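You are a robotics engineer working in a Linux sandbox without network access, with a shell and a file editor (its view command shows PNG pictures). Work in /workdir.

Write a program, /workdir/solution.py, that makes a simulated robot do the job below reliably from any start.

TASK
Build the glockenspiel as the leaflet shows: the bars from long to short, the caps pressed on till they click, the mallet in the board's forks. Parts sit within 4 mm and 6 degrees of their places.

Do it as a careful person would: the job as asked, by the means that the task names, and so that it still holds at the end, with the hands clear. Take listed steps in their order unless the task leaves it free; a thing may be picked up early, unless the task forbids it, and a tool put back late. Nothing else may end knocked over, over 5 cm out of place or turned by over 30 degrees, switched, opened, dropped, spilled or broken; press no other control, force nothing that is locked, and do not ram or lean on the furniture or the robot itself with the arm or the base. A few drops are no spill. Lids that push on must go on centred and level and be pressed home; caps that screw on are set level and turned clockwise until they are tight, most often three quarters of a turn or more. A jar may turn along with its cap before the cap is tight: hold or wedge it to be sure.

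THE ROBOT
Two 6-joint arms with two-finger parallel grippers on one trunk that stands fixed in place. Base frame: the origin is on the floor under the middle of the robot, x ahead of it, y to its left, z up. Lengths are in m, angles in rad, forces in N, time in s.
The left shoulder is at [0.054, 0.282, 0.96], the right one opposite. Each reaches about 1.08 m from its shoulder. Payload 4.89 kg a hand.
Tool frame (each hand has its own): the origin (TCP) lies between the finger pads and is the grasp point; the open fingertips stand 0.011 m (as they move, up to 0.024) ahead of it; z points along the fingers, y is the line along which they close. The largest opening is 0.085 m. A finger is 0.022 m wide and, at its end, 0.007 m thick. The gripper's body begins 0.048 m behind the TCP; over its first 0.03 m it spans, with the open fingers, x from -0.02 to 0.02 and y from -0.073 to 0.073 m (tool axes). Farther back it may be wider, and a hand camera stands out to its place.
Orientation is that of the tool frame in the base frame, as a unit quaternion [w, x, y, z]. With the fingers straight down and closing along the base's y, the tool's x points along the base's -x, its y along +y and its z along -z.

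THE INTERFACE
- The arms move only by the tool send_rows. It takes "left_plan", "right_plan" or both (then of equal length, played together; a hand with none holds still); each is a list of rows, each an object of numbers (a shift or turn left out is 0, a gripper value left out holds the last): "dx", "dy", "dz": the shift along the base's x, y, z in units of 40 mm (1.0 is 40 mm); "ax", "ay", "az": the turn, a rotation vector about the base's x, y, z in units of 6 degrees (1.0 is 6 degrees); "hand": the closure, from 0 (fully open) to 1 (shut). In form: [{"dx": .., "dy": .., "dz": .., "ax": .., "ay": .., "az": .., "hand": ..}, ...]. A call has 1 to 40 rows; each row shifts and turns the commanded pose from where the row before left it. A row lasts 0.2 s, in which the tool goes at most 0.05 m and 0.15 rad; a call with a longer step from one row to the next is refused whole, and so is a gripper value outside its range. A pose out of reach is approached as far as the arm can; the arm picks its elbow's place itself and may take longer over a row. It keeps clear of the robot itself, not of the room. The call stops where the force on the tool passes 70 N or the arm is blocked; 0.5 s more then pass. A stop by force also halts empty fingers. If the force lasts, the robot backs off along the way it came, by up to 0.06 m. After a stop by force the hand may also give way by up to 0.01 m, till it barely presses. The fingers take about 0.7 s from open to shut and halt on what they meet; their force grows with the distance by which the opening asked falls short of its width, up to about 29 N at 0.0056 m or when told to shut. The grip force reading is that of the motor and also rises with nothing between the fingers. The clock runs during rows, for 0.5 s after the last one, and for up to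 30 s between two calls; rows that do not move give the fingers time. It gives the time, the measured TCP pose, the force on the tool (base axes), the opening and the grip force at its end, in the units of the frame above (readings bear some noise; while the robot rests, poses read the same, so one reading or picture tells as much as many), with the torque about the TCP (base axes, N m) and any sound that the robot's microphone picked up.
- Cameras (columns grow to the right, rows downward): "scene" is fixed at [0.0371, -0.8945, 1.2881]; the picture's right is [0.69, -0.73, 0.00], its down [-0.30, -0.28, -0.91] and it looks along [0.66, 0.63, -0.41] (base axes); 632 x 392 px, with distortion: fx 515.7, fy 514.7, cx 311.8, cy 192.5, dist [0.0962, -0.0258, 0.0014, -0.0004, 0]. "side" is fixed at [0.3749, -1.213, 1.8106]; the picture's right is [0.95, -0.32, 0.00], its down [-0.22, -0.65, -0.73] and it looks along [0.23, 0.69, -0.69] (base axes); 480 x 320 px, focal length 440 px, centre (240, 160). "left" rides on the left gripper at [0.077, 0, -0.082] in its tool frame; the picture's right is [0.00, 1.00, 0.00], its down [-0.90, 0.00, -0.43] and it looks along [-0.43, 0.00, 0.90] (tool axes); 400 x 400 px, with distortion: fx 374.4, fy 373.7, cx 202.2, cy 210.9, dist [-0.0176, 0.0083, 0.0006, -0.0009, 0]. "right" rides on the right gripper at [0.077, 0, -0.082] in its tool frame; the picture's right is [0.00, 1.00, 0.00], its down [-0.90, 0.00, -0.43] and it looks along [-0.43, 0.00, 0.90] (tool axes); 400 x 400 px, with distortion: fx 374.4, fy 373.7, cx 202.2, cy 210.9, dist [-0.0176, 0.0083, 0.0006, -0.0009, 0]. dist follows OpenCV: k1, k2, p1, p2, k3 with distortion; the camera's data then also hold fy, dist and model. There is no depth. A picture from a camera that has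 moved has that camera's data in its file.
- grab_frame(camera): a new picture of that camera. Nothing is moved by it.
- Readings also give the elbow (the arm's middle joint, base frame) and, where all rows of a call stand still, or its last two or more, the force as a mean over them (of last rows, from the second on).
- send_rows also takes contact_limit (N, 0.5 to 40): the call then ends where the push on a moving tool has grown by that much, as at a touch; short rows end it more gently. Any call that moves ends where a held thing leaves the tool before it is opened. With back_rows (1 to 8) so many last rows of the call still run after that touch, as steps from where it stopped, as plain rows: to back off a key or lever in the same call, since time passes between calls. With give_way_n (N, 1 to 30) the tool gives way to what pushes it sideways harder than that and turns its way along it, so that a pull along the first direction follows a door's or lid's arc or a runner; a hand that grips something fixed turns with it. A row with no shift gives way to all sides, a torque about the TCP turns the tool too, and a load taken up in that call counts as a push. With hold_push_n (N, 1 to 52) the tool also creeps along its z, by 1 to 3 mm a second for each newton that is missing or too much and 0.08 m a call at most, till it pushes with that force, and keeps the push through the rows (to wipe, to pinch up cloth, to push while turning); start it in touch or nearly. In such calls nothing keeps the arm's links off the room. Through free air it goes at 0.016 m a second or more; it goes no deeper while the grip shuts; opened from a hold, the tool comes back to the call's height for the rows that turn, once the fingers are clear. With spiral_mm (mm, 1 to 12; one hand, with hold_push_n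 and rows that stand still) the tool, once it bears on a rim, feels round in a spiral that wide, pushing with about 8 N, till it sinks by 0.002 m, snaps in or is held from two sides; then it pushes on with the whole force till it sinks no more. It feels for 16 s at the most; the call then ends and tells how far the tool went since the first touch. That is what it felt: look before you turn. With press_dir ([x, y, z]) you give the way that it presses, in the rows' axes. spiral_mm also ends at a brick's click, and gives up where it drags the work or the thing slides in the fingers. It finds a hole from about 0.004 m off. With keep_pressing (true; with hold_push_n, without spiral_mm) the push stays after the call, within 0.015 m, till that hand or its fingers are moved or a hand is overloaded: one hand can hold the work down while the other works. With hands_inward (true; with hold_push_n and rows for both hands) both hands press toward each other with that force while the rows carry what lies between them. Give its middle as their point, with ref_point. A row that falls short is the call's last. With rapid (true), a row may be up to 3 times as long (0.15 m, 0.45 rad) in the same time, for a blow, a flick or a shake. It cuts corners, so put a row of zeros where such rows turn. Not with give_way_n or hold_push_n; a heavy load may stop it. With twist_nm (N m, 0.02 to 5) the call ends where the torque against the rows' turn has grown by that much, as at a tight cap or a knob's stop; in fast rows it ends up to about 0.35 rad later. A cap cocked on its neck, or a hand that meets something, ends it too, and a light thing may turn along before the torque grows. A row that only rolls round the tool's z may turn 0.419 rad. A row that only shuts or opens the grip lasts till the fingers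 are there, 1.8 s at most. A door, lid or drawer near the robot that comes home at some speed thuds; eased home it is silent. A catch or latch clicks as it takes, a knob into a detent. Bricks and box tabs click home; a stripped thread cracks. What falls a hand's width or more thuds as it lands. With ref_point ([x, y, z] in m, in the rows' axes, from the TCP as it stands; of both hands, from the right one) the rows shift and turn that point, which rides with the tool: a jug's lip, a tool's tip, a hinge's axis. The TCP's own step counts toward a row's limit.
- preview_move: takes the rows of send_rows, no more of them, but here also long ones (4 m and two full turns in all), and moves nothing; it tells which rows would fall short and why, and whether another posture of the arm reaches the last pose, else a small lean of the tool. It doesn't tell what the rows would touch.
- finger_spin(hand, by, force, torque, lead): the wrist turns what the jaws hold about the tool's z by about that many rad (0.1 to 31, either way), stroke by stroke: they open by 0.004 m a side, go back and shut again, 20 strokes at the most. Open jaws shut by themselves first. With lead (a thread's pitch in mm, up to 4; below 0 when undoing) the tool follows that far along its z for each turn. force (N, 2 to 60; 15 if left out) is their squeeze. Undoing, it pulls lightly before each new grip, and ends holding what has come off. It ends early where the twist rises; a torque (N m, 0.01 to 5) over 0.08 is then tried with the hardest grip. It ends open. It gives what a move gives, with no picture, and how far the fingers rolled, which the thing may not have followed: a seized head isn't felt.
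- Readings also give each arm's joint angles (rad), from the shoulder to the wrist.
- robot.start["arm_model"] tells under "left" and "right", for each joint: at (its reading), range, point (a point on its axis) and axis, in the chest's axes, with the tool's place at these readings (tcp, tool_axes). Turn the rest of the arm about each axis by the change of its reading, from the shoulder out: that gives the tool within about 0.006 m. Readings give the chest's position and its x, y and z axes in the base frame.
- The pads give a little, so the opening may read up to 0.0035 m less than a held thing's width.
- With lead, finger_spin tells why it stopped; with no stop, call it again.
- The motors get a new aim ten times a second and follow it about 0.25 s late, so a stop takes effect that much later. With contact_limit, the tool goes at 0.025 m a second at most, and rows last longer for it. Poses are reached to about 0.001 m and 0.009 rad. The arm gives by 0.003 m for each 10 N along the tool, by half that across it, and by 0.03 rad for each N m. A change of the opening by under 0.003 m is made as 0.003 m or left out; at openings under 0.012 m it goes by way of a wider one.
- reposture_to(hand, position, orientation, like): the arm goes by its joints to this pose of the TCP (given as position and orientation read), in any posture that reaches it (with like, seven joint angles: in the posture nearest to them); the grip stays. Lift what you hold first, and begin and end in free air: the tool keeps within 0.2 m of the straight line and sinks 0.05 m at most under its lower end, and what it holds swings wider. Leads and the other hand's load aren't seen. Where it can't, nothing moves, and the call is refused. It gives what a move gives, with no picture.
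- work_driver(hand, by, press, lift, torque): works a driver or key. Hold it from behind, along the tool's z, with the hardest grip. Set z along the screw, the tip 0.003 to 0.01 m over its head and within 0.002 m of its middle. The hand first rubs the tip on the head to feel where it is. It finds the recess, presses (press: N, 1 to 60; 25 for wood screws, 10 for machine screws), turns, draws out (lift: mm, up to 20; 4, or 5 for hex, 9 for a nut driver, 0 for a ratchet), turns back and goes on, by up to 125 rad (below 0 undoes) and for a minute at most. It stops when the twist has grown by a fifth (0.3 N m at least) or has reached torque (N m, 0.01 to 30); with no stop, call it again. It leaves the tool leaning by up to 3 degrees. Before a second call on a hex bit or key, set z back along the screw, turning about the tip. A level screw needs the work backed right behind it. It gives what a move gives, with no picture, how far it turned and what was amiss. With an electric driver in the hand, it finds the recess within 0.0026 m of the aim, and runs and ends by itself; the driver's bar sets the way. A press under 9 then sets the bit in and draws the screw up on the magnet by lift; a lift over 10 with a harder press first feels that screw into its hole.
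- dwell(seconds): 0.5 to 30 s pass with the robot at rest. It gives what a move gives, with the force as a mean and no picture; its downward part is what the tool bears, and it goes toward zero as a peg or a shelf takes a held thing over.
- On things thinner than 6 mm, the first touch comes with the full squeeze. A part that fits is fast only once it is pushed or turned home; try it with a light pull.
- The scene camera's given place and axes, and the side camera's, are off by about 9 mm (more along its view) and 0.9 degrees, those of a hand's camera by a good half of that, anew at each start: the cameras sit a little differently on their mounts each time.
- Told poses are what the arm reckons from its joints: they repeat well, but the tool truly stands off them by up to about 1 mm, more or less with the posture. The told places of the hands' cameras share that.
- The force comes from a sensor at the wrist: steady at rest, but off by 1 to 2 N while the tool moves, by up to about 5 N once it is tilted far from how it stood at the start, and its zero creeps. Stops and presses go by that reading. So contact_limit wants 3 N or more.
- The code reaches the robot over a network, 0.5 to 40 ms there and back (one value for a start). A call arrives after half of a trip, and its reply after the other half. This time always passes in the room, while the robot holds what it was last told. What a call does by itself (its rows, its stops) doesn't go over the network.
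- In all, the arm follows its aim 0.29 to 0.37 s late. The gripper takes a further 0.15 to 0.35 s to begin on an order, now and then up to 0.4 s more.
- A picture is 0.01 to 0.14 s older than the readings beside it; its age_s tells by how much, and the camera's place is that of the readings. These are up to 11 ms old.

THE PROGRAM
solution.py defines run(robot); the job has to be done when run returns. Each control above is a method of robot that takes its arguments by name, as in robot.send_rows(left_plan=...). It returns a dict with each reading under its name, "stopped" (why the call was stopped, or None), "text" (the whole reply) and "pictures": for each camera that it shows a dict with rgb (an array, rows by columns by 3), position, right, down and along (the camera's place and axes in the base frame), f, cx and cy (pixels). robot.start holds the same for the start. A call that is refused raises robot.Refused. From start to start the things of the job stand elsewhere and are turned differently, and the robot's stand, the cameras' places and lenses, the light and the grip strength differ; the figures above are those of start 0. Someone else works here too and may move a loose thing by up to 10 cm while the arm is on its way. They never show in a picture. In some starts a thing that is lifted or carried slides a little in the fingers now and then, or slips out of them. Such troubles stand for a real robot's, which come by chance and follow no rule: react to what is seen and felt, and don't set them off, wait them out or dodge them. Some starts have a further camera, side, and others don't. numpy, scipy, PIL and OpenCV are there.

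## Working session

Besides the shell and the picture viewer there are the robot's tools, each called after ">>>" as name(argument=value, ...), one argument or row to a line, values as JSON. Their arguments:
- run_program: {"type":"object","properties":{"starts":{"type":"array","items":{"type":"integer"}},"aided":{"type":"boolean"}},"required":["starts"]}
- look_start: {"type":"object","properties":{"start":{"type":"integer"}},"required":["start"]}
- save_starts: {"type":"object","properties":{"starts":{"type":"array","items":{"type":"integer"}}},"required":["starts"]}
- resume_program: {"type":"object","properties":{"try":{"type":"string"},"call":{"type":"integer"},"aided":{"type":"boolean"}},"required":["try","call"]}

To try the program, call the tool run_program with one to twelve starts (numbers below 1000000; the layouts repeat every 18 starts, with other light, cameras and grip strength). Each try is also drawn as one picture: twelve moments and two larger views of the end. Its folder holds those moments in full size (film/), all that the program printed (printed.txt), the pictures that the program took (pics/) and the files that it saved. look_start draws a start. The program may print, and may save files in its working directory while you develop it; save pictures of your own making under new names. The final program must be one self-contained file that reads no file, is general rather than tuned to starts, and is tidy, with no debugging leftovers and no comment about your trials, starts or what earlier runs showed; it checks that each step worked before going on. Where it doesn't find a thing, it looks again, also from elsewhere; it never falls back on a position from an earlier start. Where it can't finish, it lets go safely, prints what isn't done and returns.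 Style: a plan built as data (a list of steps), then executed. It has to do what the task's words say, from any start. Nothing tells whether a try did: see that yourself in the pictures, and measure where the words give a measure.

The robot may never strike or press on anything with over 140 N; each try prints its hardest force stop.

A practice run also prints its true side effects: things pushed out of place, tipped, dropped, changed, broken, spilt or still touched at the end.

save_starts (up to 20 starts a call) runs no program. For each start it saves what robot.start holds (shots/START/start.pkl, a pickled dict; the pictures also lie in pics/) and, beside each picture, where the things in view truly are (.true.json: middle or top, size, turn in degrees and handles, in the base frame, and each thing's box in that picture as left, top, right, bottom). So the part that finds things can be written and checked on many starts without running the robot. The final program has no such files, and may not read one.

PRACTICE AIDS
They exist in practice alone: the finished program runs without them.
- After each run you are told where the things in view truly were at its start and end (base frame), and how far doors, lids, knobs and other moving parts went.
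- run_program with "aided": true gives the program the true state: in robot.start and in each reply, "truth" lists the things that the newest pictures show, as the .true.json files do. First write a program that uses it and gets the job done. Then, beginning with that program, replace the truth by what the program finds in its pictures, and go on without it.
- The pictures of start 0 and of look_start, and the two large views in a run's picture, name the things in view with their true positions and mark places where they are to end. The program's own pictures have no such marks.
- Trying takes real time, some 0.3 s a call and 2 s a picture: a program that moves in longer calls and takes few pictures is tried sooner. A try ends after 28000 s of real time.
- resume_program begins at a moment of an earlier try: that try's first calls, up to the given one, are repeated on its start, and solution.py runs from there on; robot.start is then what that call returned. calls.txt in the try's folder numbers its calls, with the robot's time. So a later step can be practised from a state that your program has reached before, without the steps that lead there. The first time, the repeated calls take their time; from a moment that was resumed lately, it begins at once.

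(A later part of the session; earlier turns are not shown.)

```bash
cd /workdir && cat src/f_grasps.py src/f_turning.py
```

```text
# ---------------------------------------------------------------- choosing a grasp

LEANS = np.arange(-15, 46, 5) * DEG
CANTS = np.array([0, -6, 6, -12, 12, -17, 17, -22, 22]) * DEG
SPARES = mm(16, 9)
RELEASE_SPARE = 7 * MM
# A bar is let go this far over its seat, since the fingers are as thick as the gap to the next bar.
DROPS = {"rail": 0.0, "bar": 7.5 * MM, "cap": 0.0, "mallet": 0.5 * MM}


@dataclass
class Grasp:
    """`held` is the part's pose in the tool frame; the turns say which of its like sides is taken and seated.

    With a `path` of tool poses, the part isn't seated but laid down along it.
    """
    part: Part
    arm: Arm
    held: np.ndarray
    width: float
    opening: float
    pick_turn: float = 0.0
    seat_turn: float = 0.0
    nudge: tuple = (0, 0, 0)
    path: list = None

    @property
    def load(self):
        return self.part.room(self.held)

    @property
    def pose(self):
        """The held part's pose in the base frame."""
        return self.arm.tool @ self.held


def grip_pose(hold, lean, cant, offset, facing, floor):
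    """The tool's pose in a part's frame: the covered piece of the pads centred on it, the tips over the floor."""
    tool = stance(facing, lean, cant)
    pad = apply(tool, [(x, 0, tip_reach(hold.width) - back) for x in np.linspace(-PAD_HALF, PAD_HALF, 12)
                       for back in np.linspace(0, PAD_LENGTH, 39)])
    lowest = min(apply(tool, corners(box))[:, 2].min() for box in finger_boxes(hold.width + SPARES[-1]))
    height = max(hold.low - hold.width / 4 * abs(np.sin(cant)) - pad[:, 2].min(), floor + 1.2 * MM - lowest)
    covered = pad[pad[:, 2] + height < max(hold.high, pad[:, 2].min() + height + MM)].mean(0)
    return shifted(tool, (offset - covered[0], -covered[1], height))


def bites(hold, grip):
    """Tells whether both pads get far enough down the part."""
    tips = [[(x, side * hold.width / 2, tip_reach(hold.width)) for x in (-PAD_HALF, PAD_HALF)] for side in (-1, 1)]
    return apply(grip, tips)[..., 2].min(1).max() < hold.shallowest


def over(tool, height, load=()):
    """The tool pose, raised as far as needed to have the hand and its load at this height or above."""
    lowest = min(apply(frame, corners(box))[:, 2].min() for frame, box in carried(tool, hand_room(0) + list(load)))
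    return raised(tool, max(0, height - lowest))


def crowding(tool, opening, room):
    """A cost for how near the hand comes to things; infinite if it would touch one."""
    gap = gaps(carried(tool, hand_room(opening)), room).min(0)
    return np.inf if gap.min() < 0.3 * MM else 12 * np.sum(ramp(-gap, -6 * MM, 0) ** 2)


def pinches(tool, width, room):
    """Tells whether the fingers, shutting to this width, would take hold of something in the room."""
    jaws = np.array([(-PAD_HALF, PAD_HALF), (-width / 2 - 4 * MM, width / 2 + 4 * MM), (0, tip_reach(width) - MM)])
    return gaps([(tool, jaws)], room).min() < 0


def strain(arm, tool):
    """A cost for how awkward a pose is for the arm; infinite if it is out of reach."""
    above = raised(tool, 30 * MM)
    if not arm.reaches(above):
        return np.inf
    stretch, roll = arm.posture(above)
    near_limit = max(ramp(stretch, 0.77, MOST_STRETCH), ramp(-stretch, -0.23, -LEAST_STRETCH))
    return 60 * near_limit ** 2 + 10 * stretch + 4 * roll ** 2


def wariness(arm, tool):
    """A cost for how like a pose is to those at which the arm has missed a part."""
    def unlike(miss):
        sines = np.linalg.norm(np.cross(tool[:3, 1:3].T, miss[:3, 1:3].T), axis=1)
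        return np.linalg.norm((tool - miss) @ (0, 0, tip_reach(0), 1)) / (20 * MM) + sines.sum()

    return sum(30 * max(0, 1 - unlike(miss)) for miss in arm.misses)


def best_turn(arm, frame, turns, grip, openings, room):
    """Cost, turn and opening with which the arm gets best at a part that lies at this pose."""
    tools = [turned(frame, turn) @ grip for turn in turns]
    options = [(strain(arm, tool) + wariness(arm, tool) + 5 * rank, turn, opening, tool)
               for turn, tool in zip(turns, tools) for rank, opening in enumerate(openings)]
    best = np.inf, None, None
    for cost, turn, opening, tool in sorted(options, key=lambda option: option[0]):
        if cost < best[0]:
            best = min(best, (cost + crowding(tool, opening, room), turn, opening), key=lambda option: option[0])
    return best


def ways_to_hold(part):
    """The ways to hold the part, the plainest first: cost, whether it is shallow, and lean, cant, offset, facing."""
    hold, thin = part.hold, part.kind in ("bar", "mallet")
    cants, depths = (CANTS, {False: 0, True: 50}) if thin else (CANTS[:1], {False: 0})
    if part.kind == "bar" and part.handled:  # it may lie on another, which mustn't come along
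        depths[False] = 150
    facings = {np.pi: 0, 0.0: 40} if part.kind == "mallet" else {0.0: 0}  # the camera is best on the ball's side
    liked_lean, offset_cost = (15, 0.7) if part.kind == "bar" else (5, 0.2)
    ways = []
    for shallow, lean, cant, offset, facing in product(depths, LEANS, cants, hold.offsets, facings):
        slant = abs(lean / DEG - liked_lean)
        cost = 0.5 * slant + 0.03 * slant ** 2 + 3 * abs(cant) / DEG + offset_cost * abs(offset - hold.offsets[0]) / MM
        ways.append((cost + facings[facing] + depths[shallow], shallow, (lean, cant, offset, facing)))
    return sorted(ways)


def plan_grasp(part, goal, arms, room):
    """The easiest grasp by which one arm can take the part and bring it to the goal; None if there is none."""
    hold = part.hold
    best_cost, best = np.inf, None
    for (cost, shallow, way), arm in product(ways_to_hold(part), arms):
        if cost >= best_cost:
            break
        grip = grip_pose(hold, *way, floor=part.boxes[0][2, 0] if shallow else arm.table - part.pose[2, 3])
        if not bites(hold, grip) or gaps([(grip, box) for box in BODY_BOXES], part.room(np.eye(4))).min() < 2 * MM:
            continue
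        seat_cost, seat_turn, _ = best_turn(arm, raised(goal, DROPS[part.kind]), hold.turns, grip,
                                            [hold.width + RELEASE_SPARE], room)
        if cost + seat_cost < best_cost:
            turns = [turn for turn in hold.turns if not pinches(turned(part.pose, turn) @ grip, hold.width, room)]
            pick_cost, pick_turn, opening = best_turn(arm, part.pose, turns, grip, hold.width + SPARES, room)
            if cost + seat_cost + pick_cost < best_cost:
                best_cost = cost + seat_cost + pick_cost
                best = Grasp(part, arm, inverse(grip), hold.width, opening, pick_turn, seat_turn)
    return best


def plan_press(top, arms, room):
    """An arm, and the pose in which its shut fingertips bear on this point: if need be, with their rim."""
    leans = sorted(LEANS, key=lambda lean: (lean < 0, abs(lean)))
    yaws = np.array([0, 30, -30, 60, -60, 90, -90]) * DEG
    for aside, yaw, lean, arm in product(mm(0, -6, 6, -10, 10), yaws, leans, arms):
        tool = stance(arm.bearing(top) + yaw, lean)
        tool = shifted(tool, top - apply(tool, (0.8 * PAD_HALF * np.sign(lean), aside, tip_reach(0))))
        if strain(arm, tool) < 25 + 4 * yaw ** 2 and crowding(raised(tool, 3 * MM), 0, room) < np.inf:
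            return arm, tool
    raise Trouble("no hand gets at the cap's top")


# ---------------------------------------------------------------- turning a part that lies wrong
# It is taken at one lean of the tool and laid down at another; the difference turns it. Each pair of leans
# has its cost. Like leans only move it, to where the arm gets at it better.

CAP_LEANS = [(-55, 35, 0), (35, -55, 5), (-45, 35, 10), (-40, 35, 20), (30, -45, 25),
             (0, 0, 200), (15, 15, 200), (30, 15, 200), (30, 30, 200)]
RAIL_LEANS = [(8, -65, 0), (0, -68, 15), (0, 0, 200)]
BAR_LEANS = [(25, -75, 5), (35, -65, 0), (-35, 65, 10), (-45, 55, 10)]
# The piece of the table that has to be free for it, ahead and to the sides of the tool.
CLEARINGS = {"cap": mm((-20, 20), (-20, 20), (0, 20)), "rail": mm((-15, 15), (-152, 152), (0, 30)),
             "bar": mm((-110, 100), (-20, 20), (0, 30))}


@dataclass
class Turning:
    """Its cost, the width between the pads, the tool's pose at the part, and its path in a clearing's frame."""
    cost: float
    width: float
    pick: np.ndarray
    path: list


def with_point_at(tool, point, place):
    """The tool, shifted to have a point of its own frame at this place."""
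    return shifted(tool, place - apply(tool, point))


def touching_down(tool, load, x=0.0):
    """The tool, shifted to have the lowest edge of a box that it holds on the ground, at this x."""
    frame, box = load
    points = apply(tool @ frame, corners(box))
    return shifted(tool, (x, 0, -MM) - points[points[:, 2].argsort()[:2]].mean(0))


def cap_turnings(cap):
    """A cap is turned by about a quarter turn toward upright."""
    middle, top = apply(cap.pose, CAP_MIDDLE), cap.pose[:3, 2]
    along = np.arctan2(top[1], top[0])
    for first, second, cost in CAP_LEANS:
        lean, aside = first * DEG, first / 55 * 5 * MM
        depth = (5.3 * MM - (PAD_HALF - abs(aside)) * abs(np.sin(lean))) / np.cos(lean)
        point = (aside, 0, tip_reach(cap.hold.width) - depth)
        drop = over(with_point_at(stance(0, second * DEG), point, CAP_MIDDLE), 1.5 * MM)
        for turn in np.arange(12) * 30 * DEG if top[2] < -0.9 or first == second else HALF_TURNS:
            pick = with_point_at(stance(along + turn, lean), point, middle)
            if (drop @ inverse(pick) @ cap.pose)[2, 2] > top[2] - 0.3:
                yield Turning(cost + 100 * abs(np.sin(2 * turn)) * np.hypot(*top[:2]), cap.hold.width, pick, [drop])


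def rail_turnings(rail):
    """A rail on its side is taken by two of its pins, and turned so far that it settles upright."""
    ground = rail.pose @ inverse(ON_ITS_SIDE)
    pins = Hold(*mm(PIN_XS[1] - PIN_XS[0] + 4, 0, 16, 7))
    for (first, second, cost), pair, side in product(RAIL_LEANS, (0, -1, 1, -2, 2), (1, -1)):
        grip = grip_pose(pins, first * DEG, 0, 0, side * np.pi / 2, 0)
        front = apply(grip, [(x, 0, tip_reach(pins.width)) for x in (-PAD_HALF, PAD_HALF)])[:, 1].max()
        pick = ground @ shifted(grip, (pair * BAR_PITCH * MM, -1.3 * MM - front, 0))
        drop = touching_down(stance(0, second * DEG), rail.room(inverse(pick) @ rail.pose)[0])
        if side == 1 or first == second:
            yield Turning(cost + 15 * abs(pair), pins.width, pick, [over(drop, 1.5 * MM)])


def bar_turnings(bar):
    """A bar is taken by one end and set on the other, leaning over; it then swivels between the pads till it lies."""
    half = bar.boxes[0][0, 1]
    for (first, second, cost), turn in product(BAR_LEANS, HALF_TURNS):
        way, reach = np.sign(first), 2 * half - 15 * MM
        pivot = np.array([way * (half - reach), 0, BAR_TOP / 2 * MM])
        grip = grip_pose(bar.hold, first * DEG, 0, pivot[0], 0, 0)
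        pick, point = turned(bar.pose, turn) @ grip, apply(inverse(grip), pivot)
        touch = touching_down(stance(0, second * DEG), bar.room(inverse(grip))[0], -way * 0.1)
        foot = apply(touch, point) * (1, 1, 0)
        path = [with_point_at(stance(0, second * DEG * (1 - share)), point,
                              foot + reach * np.array([way * np.sin(share * np.pi / 2), 0, np.cos(share * np.pi / 2)]))
                for share in np.arange(1, 7) / 6]
        yield Turning(cost, bar.hold.width, pick, [touch] + [over(tool, 3 * MM) for tool in path])
    for (cost, shallow, way), turn in product(ways_to_hold(bar), HALF_TURNS):
        if shallow and bites(bar.hold, grip := grip_pose(bar.hold, *way, floor=0)):
            yield Turning(200 + cost, bar.hold.width, turned(bar.pose, turn) @ grip, [raised(grip, MM)])


def plan_turning(part, clearings, arms, room):
    """The easiest grasp that turns the part in one of the clearings (cost and frame); None if there is none."""
    turnings = {"cap": cap_turnings, "rail": rail_turnings, "bar": bar_turnings}[part.kind](part)
    best_cost, best = np.inf, None
    for turning, arm, spare in product(sorted(turnings, key=lambda turning: turning.cost), arms, SPARES):
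        opening, held = turning.width + spare, inverse(turning.pick) @ part.pose
        cost = turning.cost + strain(arm, turning.pick) + wariness(arm, turning.pick) + (SPARES[0] - spare) / MM
        if cost >= best_cost or pinches(turning.pick, turning.width, room):
            continue
        cost += crowding(turning.pick, opening, room)
        top = (turning.path[-1] @ held)[:3, 2]
        for more, frame in clearings if cost < best_cost else []:
            path = [frame @ tool for tool in turning.path]
            total = cost + more + 40 * (np.hypot(*top[:2]) + frame[:3, :3] @ top @ heading(arm.bearing(frame[:3, 3])))
            if total < best_cost and (total := total + max(strain(arm, path[end]) for end in (0, -1))) < best_cost:
                total += max(crowding(tool, turning.width + RELEASE_SPARE, room) for tool in path)
                if total < best_cost:
                    best_cost, best = total, Grasp(part, arm, held, turning.width, opening, path=path)
    return best


def way_out(middle, room):
    """The level shift that takes a hemmed-in cap farthest from what stands round it."""
    def freedom(shift):
        way = [(level(middle + share * shift), mm((-5, 5), (-5, 5), (0, 5))) for share in (0.15, 0.3, 0.6, 1)]
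        return np.clip(gaps(way, around).min(1), -20 * MM, 15 * MM) @ (4, 3, 2, 1)

    around = [(frame, box) for frame, box in room if apply(frame, corners(box))[:, 2].max() > middle[2] - 4 * MM]
    return max((32 * MM * heading(yaw) for yaw in np.arange(24) * 15 * DEG), key=freedom)
```

```bash
cd /workdir && cat src/g_bench.py
```

```text
# ---------------------------------------------------------------- the bench: what lies where

CRUISE = 62 * MM
CARRYING_PACE = 0.3  # so that what may fall doesn't roll or tumble far
ELBOW_ROOM = 0.65  # how far to either side of the board the room is taken to be free
# A look: its aim (ahead of a place, and toward the arm's side), the camera's distance, its yaw and lean in degrees.
BOARD_LOOKS = [(0, 0, 0.45, 0, 0), (0, 0.03, 0.33, -50, 10), (-0.05, 0, 0.3, 0, 30), (0, 0, 0.33, 70, 10),
               (-0.14, 0, 0.33, 25, -15)]
STOCK_LOOKS = [(-0.14, 0.03, 0.38, 25, -15), (0.03, 0.03, 0.42, 0, 0), (0.1, 0.22, 0.42, 0, 0),
               (0.12, 0.42, 0.42, 10, 0), (-0.08, 0.42, 0.42, 10, -5), (-0.08, 0.22, 0.42, 30, -5)]
CAP_LOOKS = [(0, 0, 0.19, yaw, 15) for yaw in (-70, 0, 70)]
SEAT_LOOKS = [(0, 0, 0.28, -40, 10), (0, 0, 0.28, 0, 30), (0, 0, 0.28, 50, 10)]
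SECOND_LOOKS = [(0, 0, 0.36, -30, 0), (0, 0, 0.36, 30, 20)]
LEAFLET_LOOKS = [(0.27, 0, 0.6, 5, 30), (0.27, 0, 0.6, 22, 30)]
SEARCH_SLANTS = [(0, -10), (50, 0)]  # yaw and lean

FOUND_SLACK = slack((4, 4, 4), (2, 2, 3))
LEVEL_SLACK = slack((4, 4, 4), (0.1, 0.1, 0.1))
RESTING_SLACK = slack((4, 4, 0.3), (0.1, 0.1, 3))
FALLEN_SLACK = slack((4, 0.3, 4), (0.1, 3, 0.1))
BOARD_SLACK = slack((3, 3, 0.4), (0.1, 0.1, 1))
PLAY_SLACKS = {"rail": slack((0.4, 0.4, 0.05), (0.02, 0.02, 0.15)), "bar": slack((0.8, 0.8, 0.1), (0.1, 0.1, 0.8)),
               "cap": slack((0.6, 0.6, 0.3), (0.1, 0.1, 0.1)), "mallet": slack((2, 0.7, 0.7), (0.1, 0.3, 0.5))}
DOUBT_SLACK = slack((2, 2, 2), (2, 2, 2))
# The support and the number of edge points with which a loose part counts as found.
EVIDENCE = {"rail": (0.72, 40), "bar": (0.76, 40), "cap": (0.8, 15), "mallet": (0.6, 15)}
HINT = (0.5, 10)
# How a cap may lie: how far it is tipped, and toward where (degrees).
CAP_LIES = [(0, 0), *product([90], range(0, 180, 15)), *product([45], range(0, 360, 30))]
WIDE, NARROW = (14, 9, 5, 3, 2), (5, 3, 2)


def merit(fit):
    """Ranks the fits of a loose part; one that has it resting on something known gets a bonus."""
    return fit.support * min(1, fit.count / 25) + 0.1 * (fit.slack[:3].min() < MM)


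class Bench:
    """The arms, and what is known of the things on the table."""

    def __init__(self, robot):
        self.robot = robot
        self.arms = [Arm(robot, side) for side in ("left", "right")]
        self.board, self.mallet = make_board(), make_mallet()
        self.rails = [make_rail("red", 1), make_rail("green", -1)]
        self.bars = [make_bar(index) for index in range(8)]
        self.caps = [make_cap(index) for index in range(8)]
        self.parts = [*self.rails, *self.bars, *self.caps, self.mallet]
        self.leaflet = []
        self.stands = []  # places where a cap is known to stand on its hole
        self.mirages = []  # places where something only looked like a cap
        self.busy = None  # the arm that is out over the table

    @property
    def table(self):
        return (self.busy or self.arms[0]).table

    @property
    def built(self):
        return [self.board] + [part for part in self.parts if part.fitted]

    @property
    def loose_caps(self):
        return [cap for cap in self.caps if not cap.fitted]

    def facing(self, place):
        """The frame on the table under this place whose x points away from the robot."""
        return level((*place[:2], self.table), np.arctan2(place[1], place[0]))

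    def room(self, without=None):
        """The room that everything known takes, but for one part."""
        room = [(raised(np.eye(4), self.table), np.array([(-2, 2), (-2, 2), (-0.1, 0)]))] + self.leaflet
        if self.board.pose is not None:
            frame = self.facing(self.board.pose[:3, 3])
            room += [(frame, np.array([(-2, 2), (side * ELBOW_ROOM, side * 2), (0, 2)])) for side in (-1, 1)]
        for part in [self.board] + self.parts:
            if part.pose is not None and part is not without:
                room += part.room()
            if part.rack_pose is not None:
                room += [(part.rack_pose, box) for box in part.rack]
        return room

    def clearings(self, part):
        """Frames on the table with room to turn the part, each after a cost for how tight it is; the best first."""
        frame, others = self.facing(self.board.pose[:3, 3]), self.room(without=part)[1:]
        step, yaws = (0.02, 24) if part.kind == "rail" else (0.04, 12)
        places = list(product(np.arange(-0.14, 0.15, 0.04), np.arange(-0.4, 0.41, step), [0]))
        found = []
        for yaw in np.arange(yaws) * 2 * np.pi / yaws:
            frames = [frame @ level(place, yaw) for place in places]
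            spare = gaps([(free, CLEARINGS[part.kind]) for free in frames], others).min(1)
            found += [(40 * ramp(-gap, -25 * MM, 0), free) for gap, free in zip(spare, frames) if gap > 0]
        return sorted(found, key=lambda clearing: clearing[0])

    # ------------------------------------------------------------ getting about

    def park(self, arm):
        known = self.board.pose is not None
        swing = arm.bearing(self.board.pose[:3, 3]) + arm.sign * 35 * DEG if known else arm.bearing(arm.tool[:3, 3])
        self.travel(arm, arm.parking(swing), opening=FULL_OPENING)
        self.busy = None

    def park_all(self):
        for arm in self.ready_arms():
            self.park(arm)

    def aloft(self, tool, load=()):
        return over(tool, self.table + CRUISE, load)

    def travel(self, arm, target, load=(), opening=None):
        """Go up, across and down to the target, by a way that is in reach and clear of the leaflet."""
        if self.busy not in (None, arm):
            self.park(self.busy)
        self.busy = arm
        start, end = self.aloft(arm.tool, load), self.aloft(target, load)
        shape = hand_room(arm.opening) + list(load)

        def fault(middle):
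            way = [between(*leg, share) for leg in ((start, middle), (middle, end)) for share in np.arange(1, 6) / 6]
            near = [gaps(carried(tool, shape), self.leaflet).min() < 10 * MM for tool in way if self.leaflet]
            return sum(not arm.reaches(tool) for tool in way) + 10 * sum(near)

        half = between(start, end, 0.5)
        inward = -heading(arm.bearing(half[:3, 3]))
        middles = [pose(half[:3, 3] + pull * inward, turn_of(level((0, 0, 0), turn) @ half))
                   for turn in HALF_TURNS for pull in (0, 0.05, 0.1, 0.15, 0.2)]
        middle = self.aloft(middles[0] if fault(middles[0]) == 0 else min(middles, key=fault), load)
        stopped = start[2, 3] > arm.tool[2, 3] + 3 * MM and arm.move(start, pace=0.5)
        stopped = stopped or arm.move(middle, end, target, pace=CARRYING_PACE if load else 1.0, opening=opening)
        if stopped and "left the tool" in stopped:
            raise Trouble("it slipped out of the fingers")
        if stopped or np.linalg.norm((arm.tool - target)[:3, 3]) > 10 * MM:
            raise Trouble(f"the {arm.side} arm didn't get through ({stopped or 'it fell short'})")

    def look_at(self, arm, target, distance, yaw=0.0, lean=0.0):
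        """A view of the target, as near to the wished direction as the arm gets; None if it can't be had."""
        for more in np.arange(0, 46 * DEG - lean, 5 * DEG):
            tool = arm.viewpoint(target, distance, arm.bearing(target) + yaw * (1 - more / (70 * DEG)), lean + more)
            if arm.reaches(tool) and crowding(tool, FULL_OPENING, self.room()) == 0:
                self.travel(arm, tool, opening=FULL_OPENING)
                return arm.look()
        return None

    def tour(self, arm, looks, centre):
        """Views for a list of looks round `centre`."""
        frame = raised(self.facing(centre), centre[2] - self.table)
        views = []
        for ahead, aside, distance, yaw, lean in looks:
            target = apply(frame, (ahead, arm.sign * aside, 0))
            views.append(self.look_at(arm, target, distance, arm.sign * yaw * DEG, lean * DEG))
        return [view for view in views if view]

    def nearer_arm(self, place):
        return min(self.arms, key=lambda arm: apart(arm.base, place) - 0.1 * (arm is self.busy))

    def ready_arms(self):
        """The arms, the one that is out over the table first."""
        return sorted(self.arms, key=lambda arm: arm is not self.busy)

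    def arms_by_nearness(self):
        return sorted(self.arms, key=lambda arm: apart(arm.base, self.board.pose[:3, 3]))

    # ------------------------------------------------------------ surveys

    def board_guesses(self):
        """Places where the board may be, the likeliest first: from the scene camera, then between the hands."""
        picture = self.robot.grab_frame(camera="scene")["pictures"]["scene"]
        view = View(picture, Camera(gains=grey_balance([picture])))
        middle = np.mean([self.robot.start[f"{arm.side}_position"] for arm in self.arms], axis=0)
        fits = [measure(self.board.outline, guess, slack((20, 20, 5), (1, 1, 5)), [view], (6, 4, 3, 2))
                for guess in spot(self.board.patches[0], [view], np.r_[middle[:2], self.table], 0.7, most=5, least=0.1)]
        seen = [fit.pose[:3, 3] for fit in sorted(fits, key=lambda fit: -fit.support) if fit.good(0.5, 50)]
        ahead = np.arctan2(middle[1], middle[0])
        return seen + [0.8 * heading(ahead + turn * DEG) + self.table * UP for turn in (0, -10, 10, -20, 20)]

    def find_board(self):
        self.park_all()
        for place in self.board_guesses():
            for view in self.tour(self.nearer_arm(place), BOARD_LOOKS[:1], place):
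                view.camera.gains = grey_balance([view.picture])
                for guess in spot(self.board.patches[0], [view], np.r_[place[:2], self.table], 0.4):
                    fit = measure(self.board.outline, guess, slack((10, 10, 20), (1, 1, 3)), [view], WIDE)
                    if fit.good(0.72, 280):
                        self.board.pose = level(fit.pose[:3, 3], yaw_of(fit.pose))
                        self.park_all()
                        return
        raise Trouble("the board is nowhere to be seen")

    def calibrate(self, arm):
        """Learn the camera's mounting and the table's height from views of the bare board and of the fingers."""
        views = self.tour(arm, BOARD_LOOKS, self.board.pose[:3, 3])
        if len(views) < 3:
            return
        arm.camera.gains = grey_balance([view.picture for view in views])
        guess = (spot(self.board.patches[0], views, self.board.pose[:3, 3], 0.35, most=1) or [self.board.pose])[0]
        fit = Fit(self.board.outline, guess, slack((10, 10, 20), (0.05, 0.05, 3)), views)
        solve([fit], (20, 14, 10, 6, 4), arm.camera)
        pads = [Fit([Pads(arm.opening)], view.told @ inverse(arm.mount), FIXED_SLACK, [View(view.picture, arm.camera)])
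                for view in views]
        solve([fit, *pads], (12, 8, 5, 3, 2, 2), arm.camera)
        if not fit.good(0.8, 600):
            arm.camera.offset = np.eye(4)
            raise Trouble(f"the {arm.side} camera's views of the board don't agree")
        self.board.pose, arm.table = forks_ahead(fit.pose, views), fit.pose[2, 3]

    def find_leaflet(self):
        for arm in self.arms_by_nearness():
            pair = self.tour(arm, LEAFLET_LOOKS, self.board.pose[:3, 3] + 0.1 * UP)
            self.leaflet = leaflet_room(standing_points(*pair), arm.table) if len(pair) == 2 else []
            if self.leaflet:
                return

    def take_stock(self):
        """Look over the whole table, and find the instrument and all loose parts anew."""
        loose, centre = [part for part in self.parts if not part.fitted], self.board.pose[:3, 3]
        views = [view for arm in self.arms_by_nearness() for view in self.tour(arm, STOCK_LOOKS, centre)]
        self.follow_board(views)
        centre, self.mirages = self.board.pose[:3, 3], []
        for part in loose:
            part.pose = None
        for part in loose:
            if part.kind != "cap":
                self.find(part, views, centre, 0.72)
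        for cap, fit in zip(self.loose_caps, self.candidates(make_cap(0), views, centre, 0.72, most=40)):
            cap.pose = fit.pose

    def find_parts(self):
        self.take_stock()
        self.stands = [cap.pose[:3, 3] for cap in self.caps if cap.pose is not None]
        for part in self.parts:
            if part.pose is None:
                try:
                    self.search(part)
                except Trouble as trouble:
                    print(f"To be looked for again at its turn: {trouble}.")

    # ------------------------------------------------------------ loose parts

    def among_others(self, part, frame):
        """The part's outline at this pose, less what other parts hide."""
        outline = part.side_outline if part.fallen(frame) else part.outline
        return [Piece(outline, carried(inverse(frame), self.room(without=part)[1:]))]

    def measure_loose(self, part, guess, views, reaches=WIDE):
        """Fit a loose part as lying the way it is guessed to, or higher or tilted if that fits much better."""
        rest = min(self.table + np.array(part.rests), key=lambda height: abs(height - guess[2, 3]))
        if abs(rest - guess[2, 3]) < 3.5 * MM and tilt_of(guess) < 2 * DEG:
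            guess = level((*guess[:2, 3], rest), yaw_of(guess))
        outline = self.among_others(part, guess)
        fit = measure(outline, guess, FALLEN_SLACK if part.fallen(guess) else RESTING_SLACK, views, reaches)
        if part.kind != "cap" and not fit.good(0.9):
            free = measure(outline, fit.pose, LEVEL_SLACK if part.kind == "mallet" else FOUND_SLACK, views, reaches)
            sunk = self.table - apply(free.pose, corners(part.boxes[0]))[:, 2].min()
            fit = free if free.support > fit.support + 0.1 and sunk < 4 * MM else fit
        return fit

    def other_caps(self, cap):
        """The middles of the other caps that are known."""
        return [apply(other.pose, CAP_MIDDLE) for other in self.caps if other is not cap and other.pose is not None]

    def may_lie(self, part, guess):
        """Whether something may bear the part at this pose, and a cap's place isn't another's or a mirage's."""
        bearers = [self.room()[0]] + [box for other in self.built if other.kind != "cap" for box in other.room()]
        known = self.other_caps(part) + self.mirages if part.kind == "cap" else []
        borne = part.rack or gaps(part.room(raised(guess, -3 * MM)), bearers).min() < 0
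        return borne and all(apart(guess[:3, 3], place) > CAPS_APART for place in known)

    def candidates(self, part, views, centre, reach, most=20, evidence=None):
        """Good fits of the part round `centre` where no other part is known to be, the best first."""
        fits = []
        for patch, rest in product(part.patches, part.rests):
            guesses = spot(patch, views, np.r_[centre[:2], self.table + rest], reach, most)
            for guess, lie in product(guesses, patch.lies):
                near = showing(views, guess[:3, 3])
                if near and self.may_lie(part, guess @ lie):
                    fits.append(self.measure_loose(part, guess @ lie, near, NARROW if part.kind == "cap" else WIDE))
                    if part.kind == "mallet" and fits[-1].good(0.6):
                        aim_stick(fits[-1], np.pi)
                    elif part.kind == "bar":
                        seek_holes(fits[-1], part)
            if part.kind != "cap" and any(fit.good(0.9, 60) for fit in fits):
                break
        others = [other for other in [self.board] + self.parts if other is not part and other.pose is not None]
        if part.kind == "cap":
            taken = [box for other in others for box in other.room()]
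        else:
            taken = [other.room()[0] for other in others if other.kind != "cap"]
        for fit in sorted(fits, key=merit, reverse=True):
            if fit.good(*evidence or EVIDENCE[part.kind]) and gaps(part.room(fit.pose), taken).min() > -3 * MM:
                taken += part.room(fit.pose)
                yield fit

    def find(self, part, views, centre, reach, evidence=None):
        fit = next(self.candidates(part, views, centre, reach, evidence=evidence), None)
        part.pose = fit.pose if fit else None
        if fit and not part.handled and abs(fit.pose[2, 3] - self.table - part.rests[0]) < 3 * MM:
            part.rack_pose = fit.pose
        return fit is not None

    def confirm(self, part, view):
        """Measure a loose part in a close view; tells whether it lies where it was thought to."""
        was = part.pose
        fit = self.measure_loose(part, was, [view])
        if fit.good(0.55 if part.kind == "cap" else 0.65):
            part.pose = fit.pose
            return np.linalg.norm((part.pose - was)[:3, 3]) < 7 * MM
        if not self.find(part, [view], was[:3, 3], 0.2):
            self.search(part, was[:3, 3])
        return False

    def measure_slope(self, mallet):
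        """Measure from several sides how the stick of a fallen mallet slopes."""
        middle = mallet.pose[:3, 3]
        fit = self.measure_loose(mallet, mallet.pose, self.tour(self.nearer_arm(middle), SEAT_LOOKS, middle))
        if fit.good(*EVIDENCE["mallet"]) and len(fit.views) > 1:
            aim_stick(fit, 15 * DEG, 20 * DEG)
            mallet.pose = fit.pose

    def stands_upright(self, cap):
        return cap.pose is not None and any(apart(cap.pose[:3, 3], place) < 6 * MM for place in self.stands)

    def forget_stand(self, part):
        self.stands = [place for place in self.stands if apart(part.pose[:3, 3], place) > 6 * MM]

    def lie_of(self, cap, middle, views):
        """The pose of a cap that these close views show near this place; None if they show none."""
        lies = [tipped(level((*middle[:2], rest), yaw * DEG), tip * DEG) for rest in self.table + np.array(cap.rests)
                if abs(rest - middle[2]) < 20 * MM for tip, yaw in CAP_LIES]
        barred = [place - middle for place in self.other_caps(cap)]
        score, found = max((match(self.among_others(cap, lie), lie, views, barred) for lie in lies),
                           key=lambda tried: tried[0])
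        support = np.mean([self.measure_loose(cap, found, [view], NARROW).support for view in views])
        return hole_end(found, views) if score + support > 1.15 and tint(found, views) < 0.27 else None

    def examine(self, cap):
        """See from close by how a cap lies; tells whether it is there at all."""
        middle = apply(cap.pose, CAP_MIDDLE)
        views = self.tour(self.nearer_arm(middle), CAP_LOOKS, middle)
        self.forget_stand(cap)
        cap.pose = self.lie_of(cap, middle, views) if views else None
        if cap.pose is None:
            self.mirages.append(middle)
        elif tilt_of(cap.pose) < 10 * DEG:
            self.stands.append(cap.pose[:3, 3])
        return cap.pose is not None

    def follow_up(self, part, view, place, evidence):
        """Take a closer look at what may be the part in this view; tells whether it is found."""
        if part.kind == "cap":
            while self.find(part, [view], place, 0.25, evidence):
                if self.examine(part):
                    return True
        elif self.find(part, [view], place, 0.25, evidence):
            place = part.pose[:3, 3]
            views = self.tour(self.nearer_arm(place), SECOND_LOOKS, place)
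            return self.find(part, views, place, 0.25)
        return False

    def search(self, part, near=None):
        """Look for a part round `near`, then all over the table: for a plain sight of it, then for any hint."""
        frame = self.facing(self.board.pose[:3, 3])
        places = [apply(frame, (ahead, aside, 0)) for ahead in (-0.14, 0.1) for aside in (-0.4, -0.2, 0, 0.2, 0.4)]
        looks = []
        if near is not None:
            places.sort(key=lambda place: apart(place, near))
            looks += product(SEARCH_SLANTS, [np.r_[near[:2], self.table]], [HINT])
        looks += [*product(SEARCH_SLANTS[:1], places, [EVIDENCE[part.kind]]), *product(SEARCH_SLANTS, places, [HINT])]
        for (yaw, lean), place, evidence in looks:
            arm = self.nearer_arm(place)
            view = self.look_at(arm, place, 0.34, arm.sign * yaw * DEG, lean * DEG)
            if view and self.follow_up(part, view, place, evidence):
                return
        raise Trouble(f"the {part.name} is nowhere to be seen")

    # ------------------------------------------------------------ the instrument

    def measure_built(self, views, guess, doubted):
        """Fits for the board and all that is on it: first as one rigid thing, then each part within its play."""
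        def outline(part):
            others = [box for other in self.built if other is not part for box in other.room()]
            return [Piece(part.outline, carried(inverse(part.pose), others))]

        board = Fit(outline(self.board), level((*guess[:2, 3], self.table), yaw_of(guess)), BOARD_SLACK, views)
        fits = {part: Fit(outline(part), part.seat, FIXED_SLACK, views, board) for part in self.built[1:]}
        solve([board, *fits.values()], WIDE[:3])
        for part, fit in fits.items():
            fit.slack = DOUBT_SLACK if part in doubted else PLAY_SLACKS[part.kind]
        solve([board, *fits.values()], NARROW)
        if self.mallet in doubted:
            aim_stick(fits[self.mallet], 8 * DEG, 6 * DEG if len(views) > 1 else 0, bias=0.3)
        return {self.board: board, **fits}

    def track(self, views, doubted=(), elsewhere=()):
        """Measure the instrument where it was, or at the one of some other poses that the views bear out best.

        Gives each part's fit, or None if the views don't show it there.
        """
        def support(fits):
            sure = [fit for part, fit in fits.items() if part not in doubted]
            return sum(fit.found for fit in sure) / max(33, sum(fit.visible for fit in sure))

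        fits = max((self.measure_built(views, guess, doubted) for guess in (self.board.pose, *elsewhere)), key=support)
        if support(fits) < 0.6:
            return None
        for part, fit in fits.items():
            part.pose = fit.pose
        return fits

    def follow_board(self, views):
        """Measure the instrument, also where it has been moved since it was last seen."""
        was = self.board.pose
        views = showing(views, was[:3, 3], most=4)
        spotted = [guess if guess[:2, 0] @ was[:2, 0] > 0 else turned(guess, np.pi)
                   for guess in spot(self.board.patches[0], views, was[:3, 3], 0.4, most=2, least=0.1)]
        if not self.track(views, elsewhere=spotted):
            raise Trouble("the board isn't to be seen")

    def goal(self, part):
        """Where the part belongs now: bars and caps go by the pins, the rest by the board."""
        seat = self.board.pose @ part.seat
        if part.kind in ("bar", "cap") and all(rail.fitted for rail in self.rails):
            index = (self.bars if part.kind == "bar" else self.caps).index(part)
            back, front = (apply(rail.pose, mm(PIN_XS[index], 0, FELT_TOP)) for rail in self.rails)
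            if part.kind == "cap":
                return level(back + BAR_TOP * MM * UP, yaw_of(seat))
            return level((back + front) / 2, np.arctan2(*(back - front)[1::-1]))
        return seat
```

```bash
cd /workdir && cat src/h_build.py
```

```text
# ---------------------------------------------------------------- building

POISE = 22 * MM
TOUCH, HEAVIEST = 5.0, 4.0
WIPE_PUSH, FEEL_PUSH, CAP_PUSH = 8.0, 12.0, 52.0
DOWN = [0, 0, -1]
# Shifts to try where a part won't go on: first along it, where the camera tells its place least well.
NUDGES = [mm(x, y, 0) for x, y in ((0, 0), (0, 0), (1.5, 0), (-1.5, 0), (0, 1.5), (0, -1.5))]
# Where, from its seat, the camera first looks for a part over whose seat little of the instrument shows.
FIRST_SIGHTS = {"rail": mm(-PEG_X, 0, 0), "mallet": mm(60, 45, 0)}
HELD_SLACKS = {"rail": slack((2, 0.7, 0.7), (0.5, 1.5, 0.5)), "bar": slack((3, 0.7, 1.5), (1.5, 3, 0.7)),
               "cap": slack((3, 0.7, 0.4), (1, 2, 0.01)), "mallet": slack((3, 0.4, 2), (0.01, 3, 0.3))}


def sits_right(part, fit):
    most = slack((3, 2.5, 4), (90, 2.6, 1.6)) if part.kind == "mallet" else slack((3, 3, 3), (4, 3, 4))
    return bool(fit.good(0.5, 10) and np.all(np.abs(fit.off) < most))


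class Builder:
    """Takes the parts and fits them, one at a time."""

    def __init__(self, bench):
        self.bench = bench
        self.grasp = None
        self.taken_from = None  # the pose that the last part had when it was taken
        self.left_at = None  # the place where it left the hand

    # ------------------------------------------------------------ taking a part

    def easiest_grasp(self, part):
        """A grasp for the part, or None; of the caps, which are all alike, for the nearest upright one."""
        bench, goal = self.bench, self.bench.goal(part)
        alike = [cap for cap in bench.loose_caps if bench.stands_upright(cap)] if part.kind == "cap" else [part]
        for place in sorted((other.pose for other in alike), key=lambda place: apart(place[:3, 3], goal[:3, 3])):
            other = next(other for other in bench.parts if other.pose is place)
            other.pose, part.pose = part.pose, place
            if grasp := plan_grasp(part, goal, bench.arms, bench.room(without=part)):
                return grasp
        return None

    def turning_grasp(self, part):
        bench = self.bench
        return plan_turning(part, bench.clearings(part), bench.arms, bench.room(without=part))

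    def homing_grasp(self, part):
        """A grasp that lays a part back where it first lay, which leaves more ways to hold it; or None."""
        bench, home = self.bench, part.rack_pose
        if home is None or part.fallen(part.pose) or apart(home[:3, 3], part.pose[:3, 3]) < 5 * MM:
            return None
        if grasp := plan_grasp(part, home, bench.arms, bench.room(without=part)):
            grasp.path = [turned(home, grasp.seat_turn) @ inverse(grasp.held)]
        return grasp

    def choose(self, part):
        if part.kind != "cap" and part.pose is None:
            self.bench.search(part, self.left_at)
        if part.kind == "mallet" and part.handled:
            self.bench.measure_slope(part)
        grasp = self.turning_grasp(part) if part.face_down or part.fallen(part.pose) else self.easiest_grasp(part)
        if grasp is None and part.kind == "cap":
            self.retrieve(part)
            grasp = self.easiest_grasp(part)
        elif grasp is None:
            grasp = self.homing_grasp(part)
        if grasp is None:
            raise Trouble(f"no hand gets at the {part.name}")
        return grasp

    def approach(self, grasp):
        part = grasp.part
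        part.pose = turned(part.pose, grasp.pick_turn)
        self.bench.travel(grasp.arm, self.bench.aloft(part.pose @ inverse(grasp.held)), opening=grasp.opening)

    def pick(self, part):
        """Take the part in hand, turning it first if it lies wrong."""
        for _ in range(7):
            grasp = self.choose(part)
            self.approach(grasp)
            view = grasp.arm.look()
            if not self.bench.confirm(part, view):
                continue
            in_doubt = part.kind == "bar" and part.handled and part.flips < 2 and not grasp.path
            if in_doubt and not shows_letter(part.pose, view):
                part.face_down = True
                continue
            self.grab(grasp)
            if not grasp.path:
                return self.see_held()
            self.turn_over()
        raise Trouble(f"the {part.name} can't be got to lie right")

    def grab(self, grasp):
        """Go down on the part from above, shut the fingers on it, and feel that it comes up alone."""
        arm, part = grasp.arm, grasp.part
        tool = part.pose @ inverse(grasp.held)
        self.bench.forget_stand(part)
        arm.misses.append(tool)
        arm.move(raised(tool, 30 * MM))
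        unladen = arm.burden
        if arm.move(tool, contact_limit=TOUCH):
            raise Trouble(f"the fingers met something on their way to the {part.name}")
        arm.grip(0.0)
        grasp.held = inverse(arm.tool) @ part.pose
        self.grasp, self.taken_from = grasp, part.pose
        part.pose, part.handled, part.face_down = None, True, False
        if not self.holding():
            self.release()
            raise Trouble(f"the fingers didn't shut on the {part.name}")
        arm.move(raised(tool, 12 * MM), pace=0.3)
        if arm.burden - unladen > HEAVIEST:
            arm.move(tool, pace=0.3)
            self.release()
            raise Trouble(f"the fingers hold more than the {part.name}")
        arm.misses.pop()

    def holding(self):
        return -4.5 * MM < self.grasp.arm.opening - self.grasp.width < 3 * MM

    def see_held(self):
        """Measure how the part lies in the hand; gives the view, less what the part hides."""
        grasp, part = self.grasp, self.grasp.part
        if not self.holding():
            raise Trouble(f"the {part.name} isn't in the hand")
        view = grasp.arm.look()
        stayed, slid = (measure(part.outline, grasp.pose, HELD_SLACKS[part.kind], [view], reaches)
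                        for reaches in (NARROW, (24, *WIDE)))
        fit = slid if slid.support > stayed.support + 0.04 and slid.found > stayed.found else stayed
        if fit.good(0.7, 7):
            grasp.held = inverse(grasp.arm.tool) @ fit.pose
        elif part.kind in ("rail", "bar"):  # a cap may not show on a dark ground, nor a ball behind the fingers
            raise Trouble(f"the {part.name} doesn't lie in the hand as it should")
        return view.behind(part.room(grasp.pose))

    # ------------------------------------------------------------ seating it

    def seat(self, height=0.0):
        """The pose that the held part has when it is this high over its seat."""
        grasp = self.grasp
        return raised(turned(self.bench.goal(grasp.part), grasp.seat_turn) @ pose(grasp.nudge), height)

    def miss(self, height):
        """How far the held part's corners are from where they would be this high over its seat: aside, and up."""
        ends = corners(self.grasp.part.boxes[0])
        off = apply(self.grasp.pose, ends) - apply(self.seat(height), ends)
        return apart(off, 0).max(), np.abs(off[:, 2]).max()

    def align(self):
        """Bring the held part right over its seat, measuring both in the same pictures."""
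        bench, grasp, arm = self.bench, self.grasp, self.grasp.arm
        first = self.seat(50 * MM) @ inverse(grasp.held)
        if grasp.part.kind in FIRST_SIGHTS:
            aim = apply(self.seat(), FIRST_SIGHTS[grasp.part.kind])
            first = shifted(first, aim - apply(first @ arm.mount, (0, -0.04, 0.24)))
        bench.travel(arm, bench.aloft(first, grasp.load), grasp.load)
        views = []
        for _ in range(4):
            views = views[:1] + [self.see_held()]
            if not bench.track(views):
                raise Trouble("the board isn't where it was")
            aside, up = self.miss(POISE)
            if aside < 0.9 * MM and up < 3 * MM:
                return
            target = self.seat(POISE) @ inverse(grasp.held)
            if aside > 10 * MM:
                bench.travel(arm, raised(target, 25 * MM), grasp.load)
            arm.settle(target, apply(grasp.held, corners(grasp.part.boxes[0])))

    def lower(self):
        """Lower the held part onto its pegs or pins; tells whether it went on."""
        grasp, arm, drop = self.grasp, self.grasp.arm, DROPS[self.grasp.part.kind]
        arm.move(raised(arm.tool, self.seat(drop)[2, 3] - grasp.pose[2, 3]), contact_limit=TOUCH)
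        if grasp.part.kind == "cap":
            if self.miss(0)[1] > 6 * MM:
                arm.send([{}] * 6, hold_push_n=FEEL_PUSH, press_dir=DOWN, spiral_mm=3)
                self.bench.track([self.see_held()])
            aside, up = self.miss(0)
            return arm.snapped or (self.holding() and aside < 4.5 * MM and up < 6 * MM)
        self.see_held()
        aside, up = self.miss(drop)
        return aside < 2.5 * MM + apart(grasp.nudge, 0) and up < 4 * MM

    def release(self):
        """Open the fingers a little and draw them up."""
        arm = self.grasp.arm
        arm.grip(max(self.grasp.width, arm.opening, 8 * MM) + RELEASE_SPARE)
        self.grasp, self.left_at = None, arm.tool[:3, 3]
        arm.move(raised(arm.tool, 50 * MM), pace=0.4)

    def inspect(self, part, arm):
        """Tells whether the part is seen on its seat: from where the hand is, or else from round about."""
        bench, goal = self.bench, self.bench.goal(part)
        views = [arm.look()]
        for looks in ([], SEAT_LOOKS):
            part.pose, part.fitted = goal, True
            fits = bench.track(views + bench.tour(arm, looks, goal[:3, 3]), doubted=[part])
            if fits and sits_right(part, fits[part]):
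                return True
        part.pose, part.fitted = None, False
        return False

    def fit(self, part):
        if part.fitted:
            return
        self.pick(part)
        for arm in self.bench.arms:
            arm.snapped = False
        arm = self.grasp.arm
        for self.grasp.nudge in NUDGES:
            self.align()
            if self.lower():
                break
        else:
            raise Trouble(f"the {part.name} won't go on")
        self.release()
        if not self.inspect(part, arm):
            raise Trouble(f"the {part.name} doesn't sit right")

    def touch_top(self, cap):
        """Set the shut fingertips of one hand on a cap; gives that arm."""
        top = apply(cap.pose, CAP_MIDDLE) + CAP_MIDDLE
        arm, tool = plan_press(top, self.bench.ready_arms(), self.bench.room(without=cap))
        self.bench.travel(arm, raised(tool, 15 * MM), opening=0.0)
        arm.move(raised(tool, -3 * MM), contact_limit=TOUCH)
        return arm

    def press(self, cap):
        """Press a cap home. It has to have clicked by then, since it was taken."""
        self.fit(cap)
        arm = self.touch_top(cap)
        arm.send([{}] * 8, hold_push_n=CAP_PUSH, press_dir=DOWN)
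        arm.move(raised(arm.tool, 40 * MM), pace=0.5)
        if not any(arm.snapped for arm in self.bench.arms):
            raise Trouble(f"the {cap.name} didn't click")

    def review(self):
        """Look over the whole instrument; the rails, now covered, are judged by the bars on them."""
        bench, centre = self.bench, self.bench.board.pose[:3, 3] + BARS_TOP * MM * UP
        shown = [part for part in bench.parts if part.kind != "rail"]
        views = bench.tour(bench.nearer_arm(centre), SEAT_LOOKS, centre)
        fits = bench.track(views, doubted=shown)
        amiss = [part.name for part in shown if not (fits and sits_right(part, fits[part]))]
        if amiss:
            raise Trouble("not seen in place: " + ", ".join(amiss))

    # ------------------------------------------------------------ after a mishap

    def retrieve(self, cap):
        """Find a cap, and work on it till it stands on its hole where it can be taken."""
        bench = self.bench
        for _ in range(7):
            if cap.pose is None or not bench.examine(cap):
                bench.search(cap, self.left_at)
            if bench.stands_upright(cap):
                if plan_grasp(cap, bench.goal(cap), bench.arms, bench.room(without=cap)):
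                    return
                self.draw_out(cap)
            elif grasp := self.turning_grasp(cap):
                self.approach(grasp)
                self.grab(grasp)
                self.turn_over()
            else:
                self.draw_out(cap)
        raise Trouble("a fallen cap couldn't be stood up")

    def turn_over(self):
        """Lay the held part down along its grasp's path. Only a cap is taken to stay where it is put."""
        grasp, arm = self.grasp, self.grasp.arm
        touch, *sweep = grasp.path
        arm.move(raised(arm.tool, touch[2, 3] - arm.table + 30 * MM), pace=0.4)
        self.set_down(touch, *sweep)
        grasp.part.flips += bool(sweep)
        if grasp.part.kind != "cap":
            grasp.part.pose = None

    def draw_out(self, cap):
        """Wipe a cap that the fingers can't get round out into the open."""
        middle = apply(cap.pose, CAP_MIDDLE)
        shift = way_out(middle, self.bench.room(without=cap))
        arm = self.touch_top(cap)
        self.bench.forget_stand(cap)
        cap.pose, self.left_at = None, middle + shift
        arm.send([{}] * 3, hold_push_n=WIPE_PUSH, press_dir=DOWN)
        arm.move(shifted(arm.tool, shift), pace=0.08, hold_push_n=WIPE_PUSH, press_dir=DOWN)
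        arm.move(raised(arm.tool, 40 * MM), pace=0.4)

    def regroup(self, part=None):
        """Find everything anew, and see to the caps that don't stand where they stood.

        A part that left the hand near its seat is looked for there first.
        """
        bench = self.bench
        if part and part.handled and apart(self.left_at, bench.goal(part)[:3, 3]) < 80 * MM:
            self.inspect(part, bench.nearer_arm(self.left_at))
        bench.take_stock()
        for cap in bench.loose_caps:
            if part in bench.caps and not bench.stands_upright(cap):
                try:
                    self.retrieve(cap)
                except Trouble as trouble:
                    print(f"Leaving a cap for later: {trouble}.")
                    self.put_back()

    def set_down(self, tool, *sweep):
        arm = self.grasp.arm
        self.bench.travel(arm, raised(tool, 25 * MM), self.grasp.load)
        arm.move(tool, contact_limit=TOUCH)
        if sweep:
            arm.move(*sweep, pace=0.25, contact_limit=5 * TOUCH)
        self.grasp.part.pose = self.grasp.pose
        self.release()

    def put_back(self):
        """Set down what the hand still holds where it was taken from."""
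        if self.grasp and self.grasp.arm.opening > 2 * MM:
            self.set_down(raised(self.taken_from @ inverse(self.grasp.held), -2 * MM))
        elif self.grasp:
            self.grasp, self.left_at = None, self.grasp.arm.tool[:3, 3]


# ---------------------------------------------------------------- the plan

TRIES = 7


@dataclass
class Step:
    """What is to be done, the action that does and checks it, and what goes before another try."""
    words: str
    action: callable
    subject: tuple = ()
    afresh: callable = None


def make_plan(bench, builder):
    plan = [Step("find the board", bench.find_board)]
    plan += [Step(f"calibrate the {arm.side} camera", bench.calibrate, (arm,)) for arm in bench.arms]
    plan += [Step("find the leaflet", bench.find_leaflet), Step("find the parts", bench.find_parts)]
    for part in bench.parts:
        plan.append(Step(f"fit the {part.name}", builder.fit, (part,), builder.regroup))
        if part.kind == "cap":
            plan.append(Step(f"press the {part.name} home", builder.press, (part,), builder.regroup))
    return plan + [Step("check the instrument", builder.review, (), builder.regroup)]


def carry_out(step, builder):
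    """Tells whether the step worked, at once or at a later try."""
    for attempt in range(TRIES):
        try:
            builder.put_back()
            if attempt and step.afresh:
                step.afresh(*step.subject)
            step.action(*step.subject)
            return True
        except (Trouble, builder.bench.robot.Refused) as trouble:
            print(f"Trying to {step.words}: {trouble}.")
    return False


def run(robot):
    bench = Bench(robot)
    builder = Builder(bench)
    plan = make_plan(bench, builder)
    while plan and carry_out(plan[0], builder):
        plan.pop(0)
    if plan:
        print("Not done:", "; ".join(step.words for step in plan))
    carry_out(Step("clear the hands", bench.park_all), builder)
```

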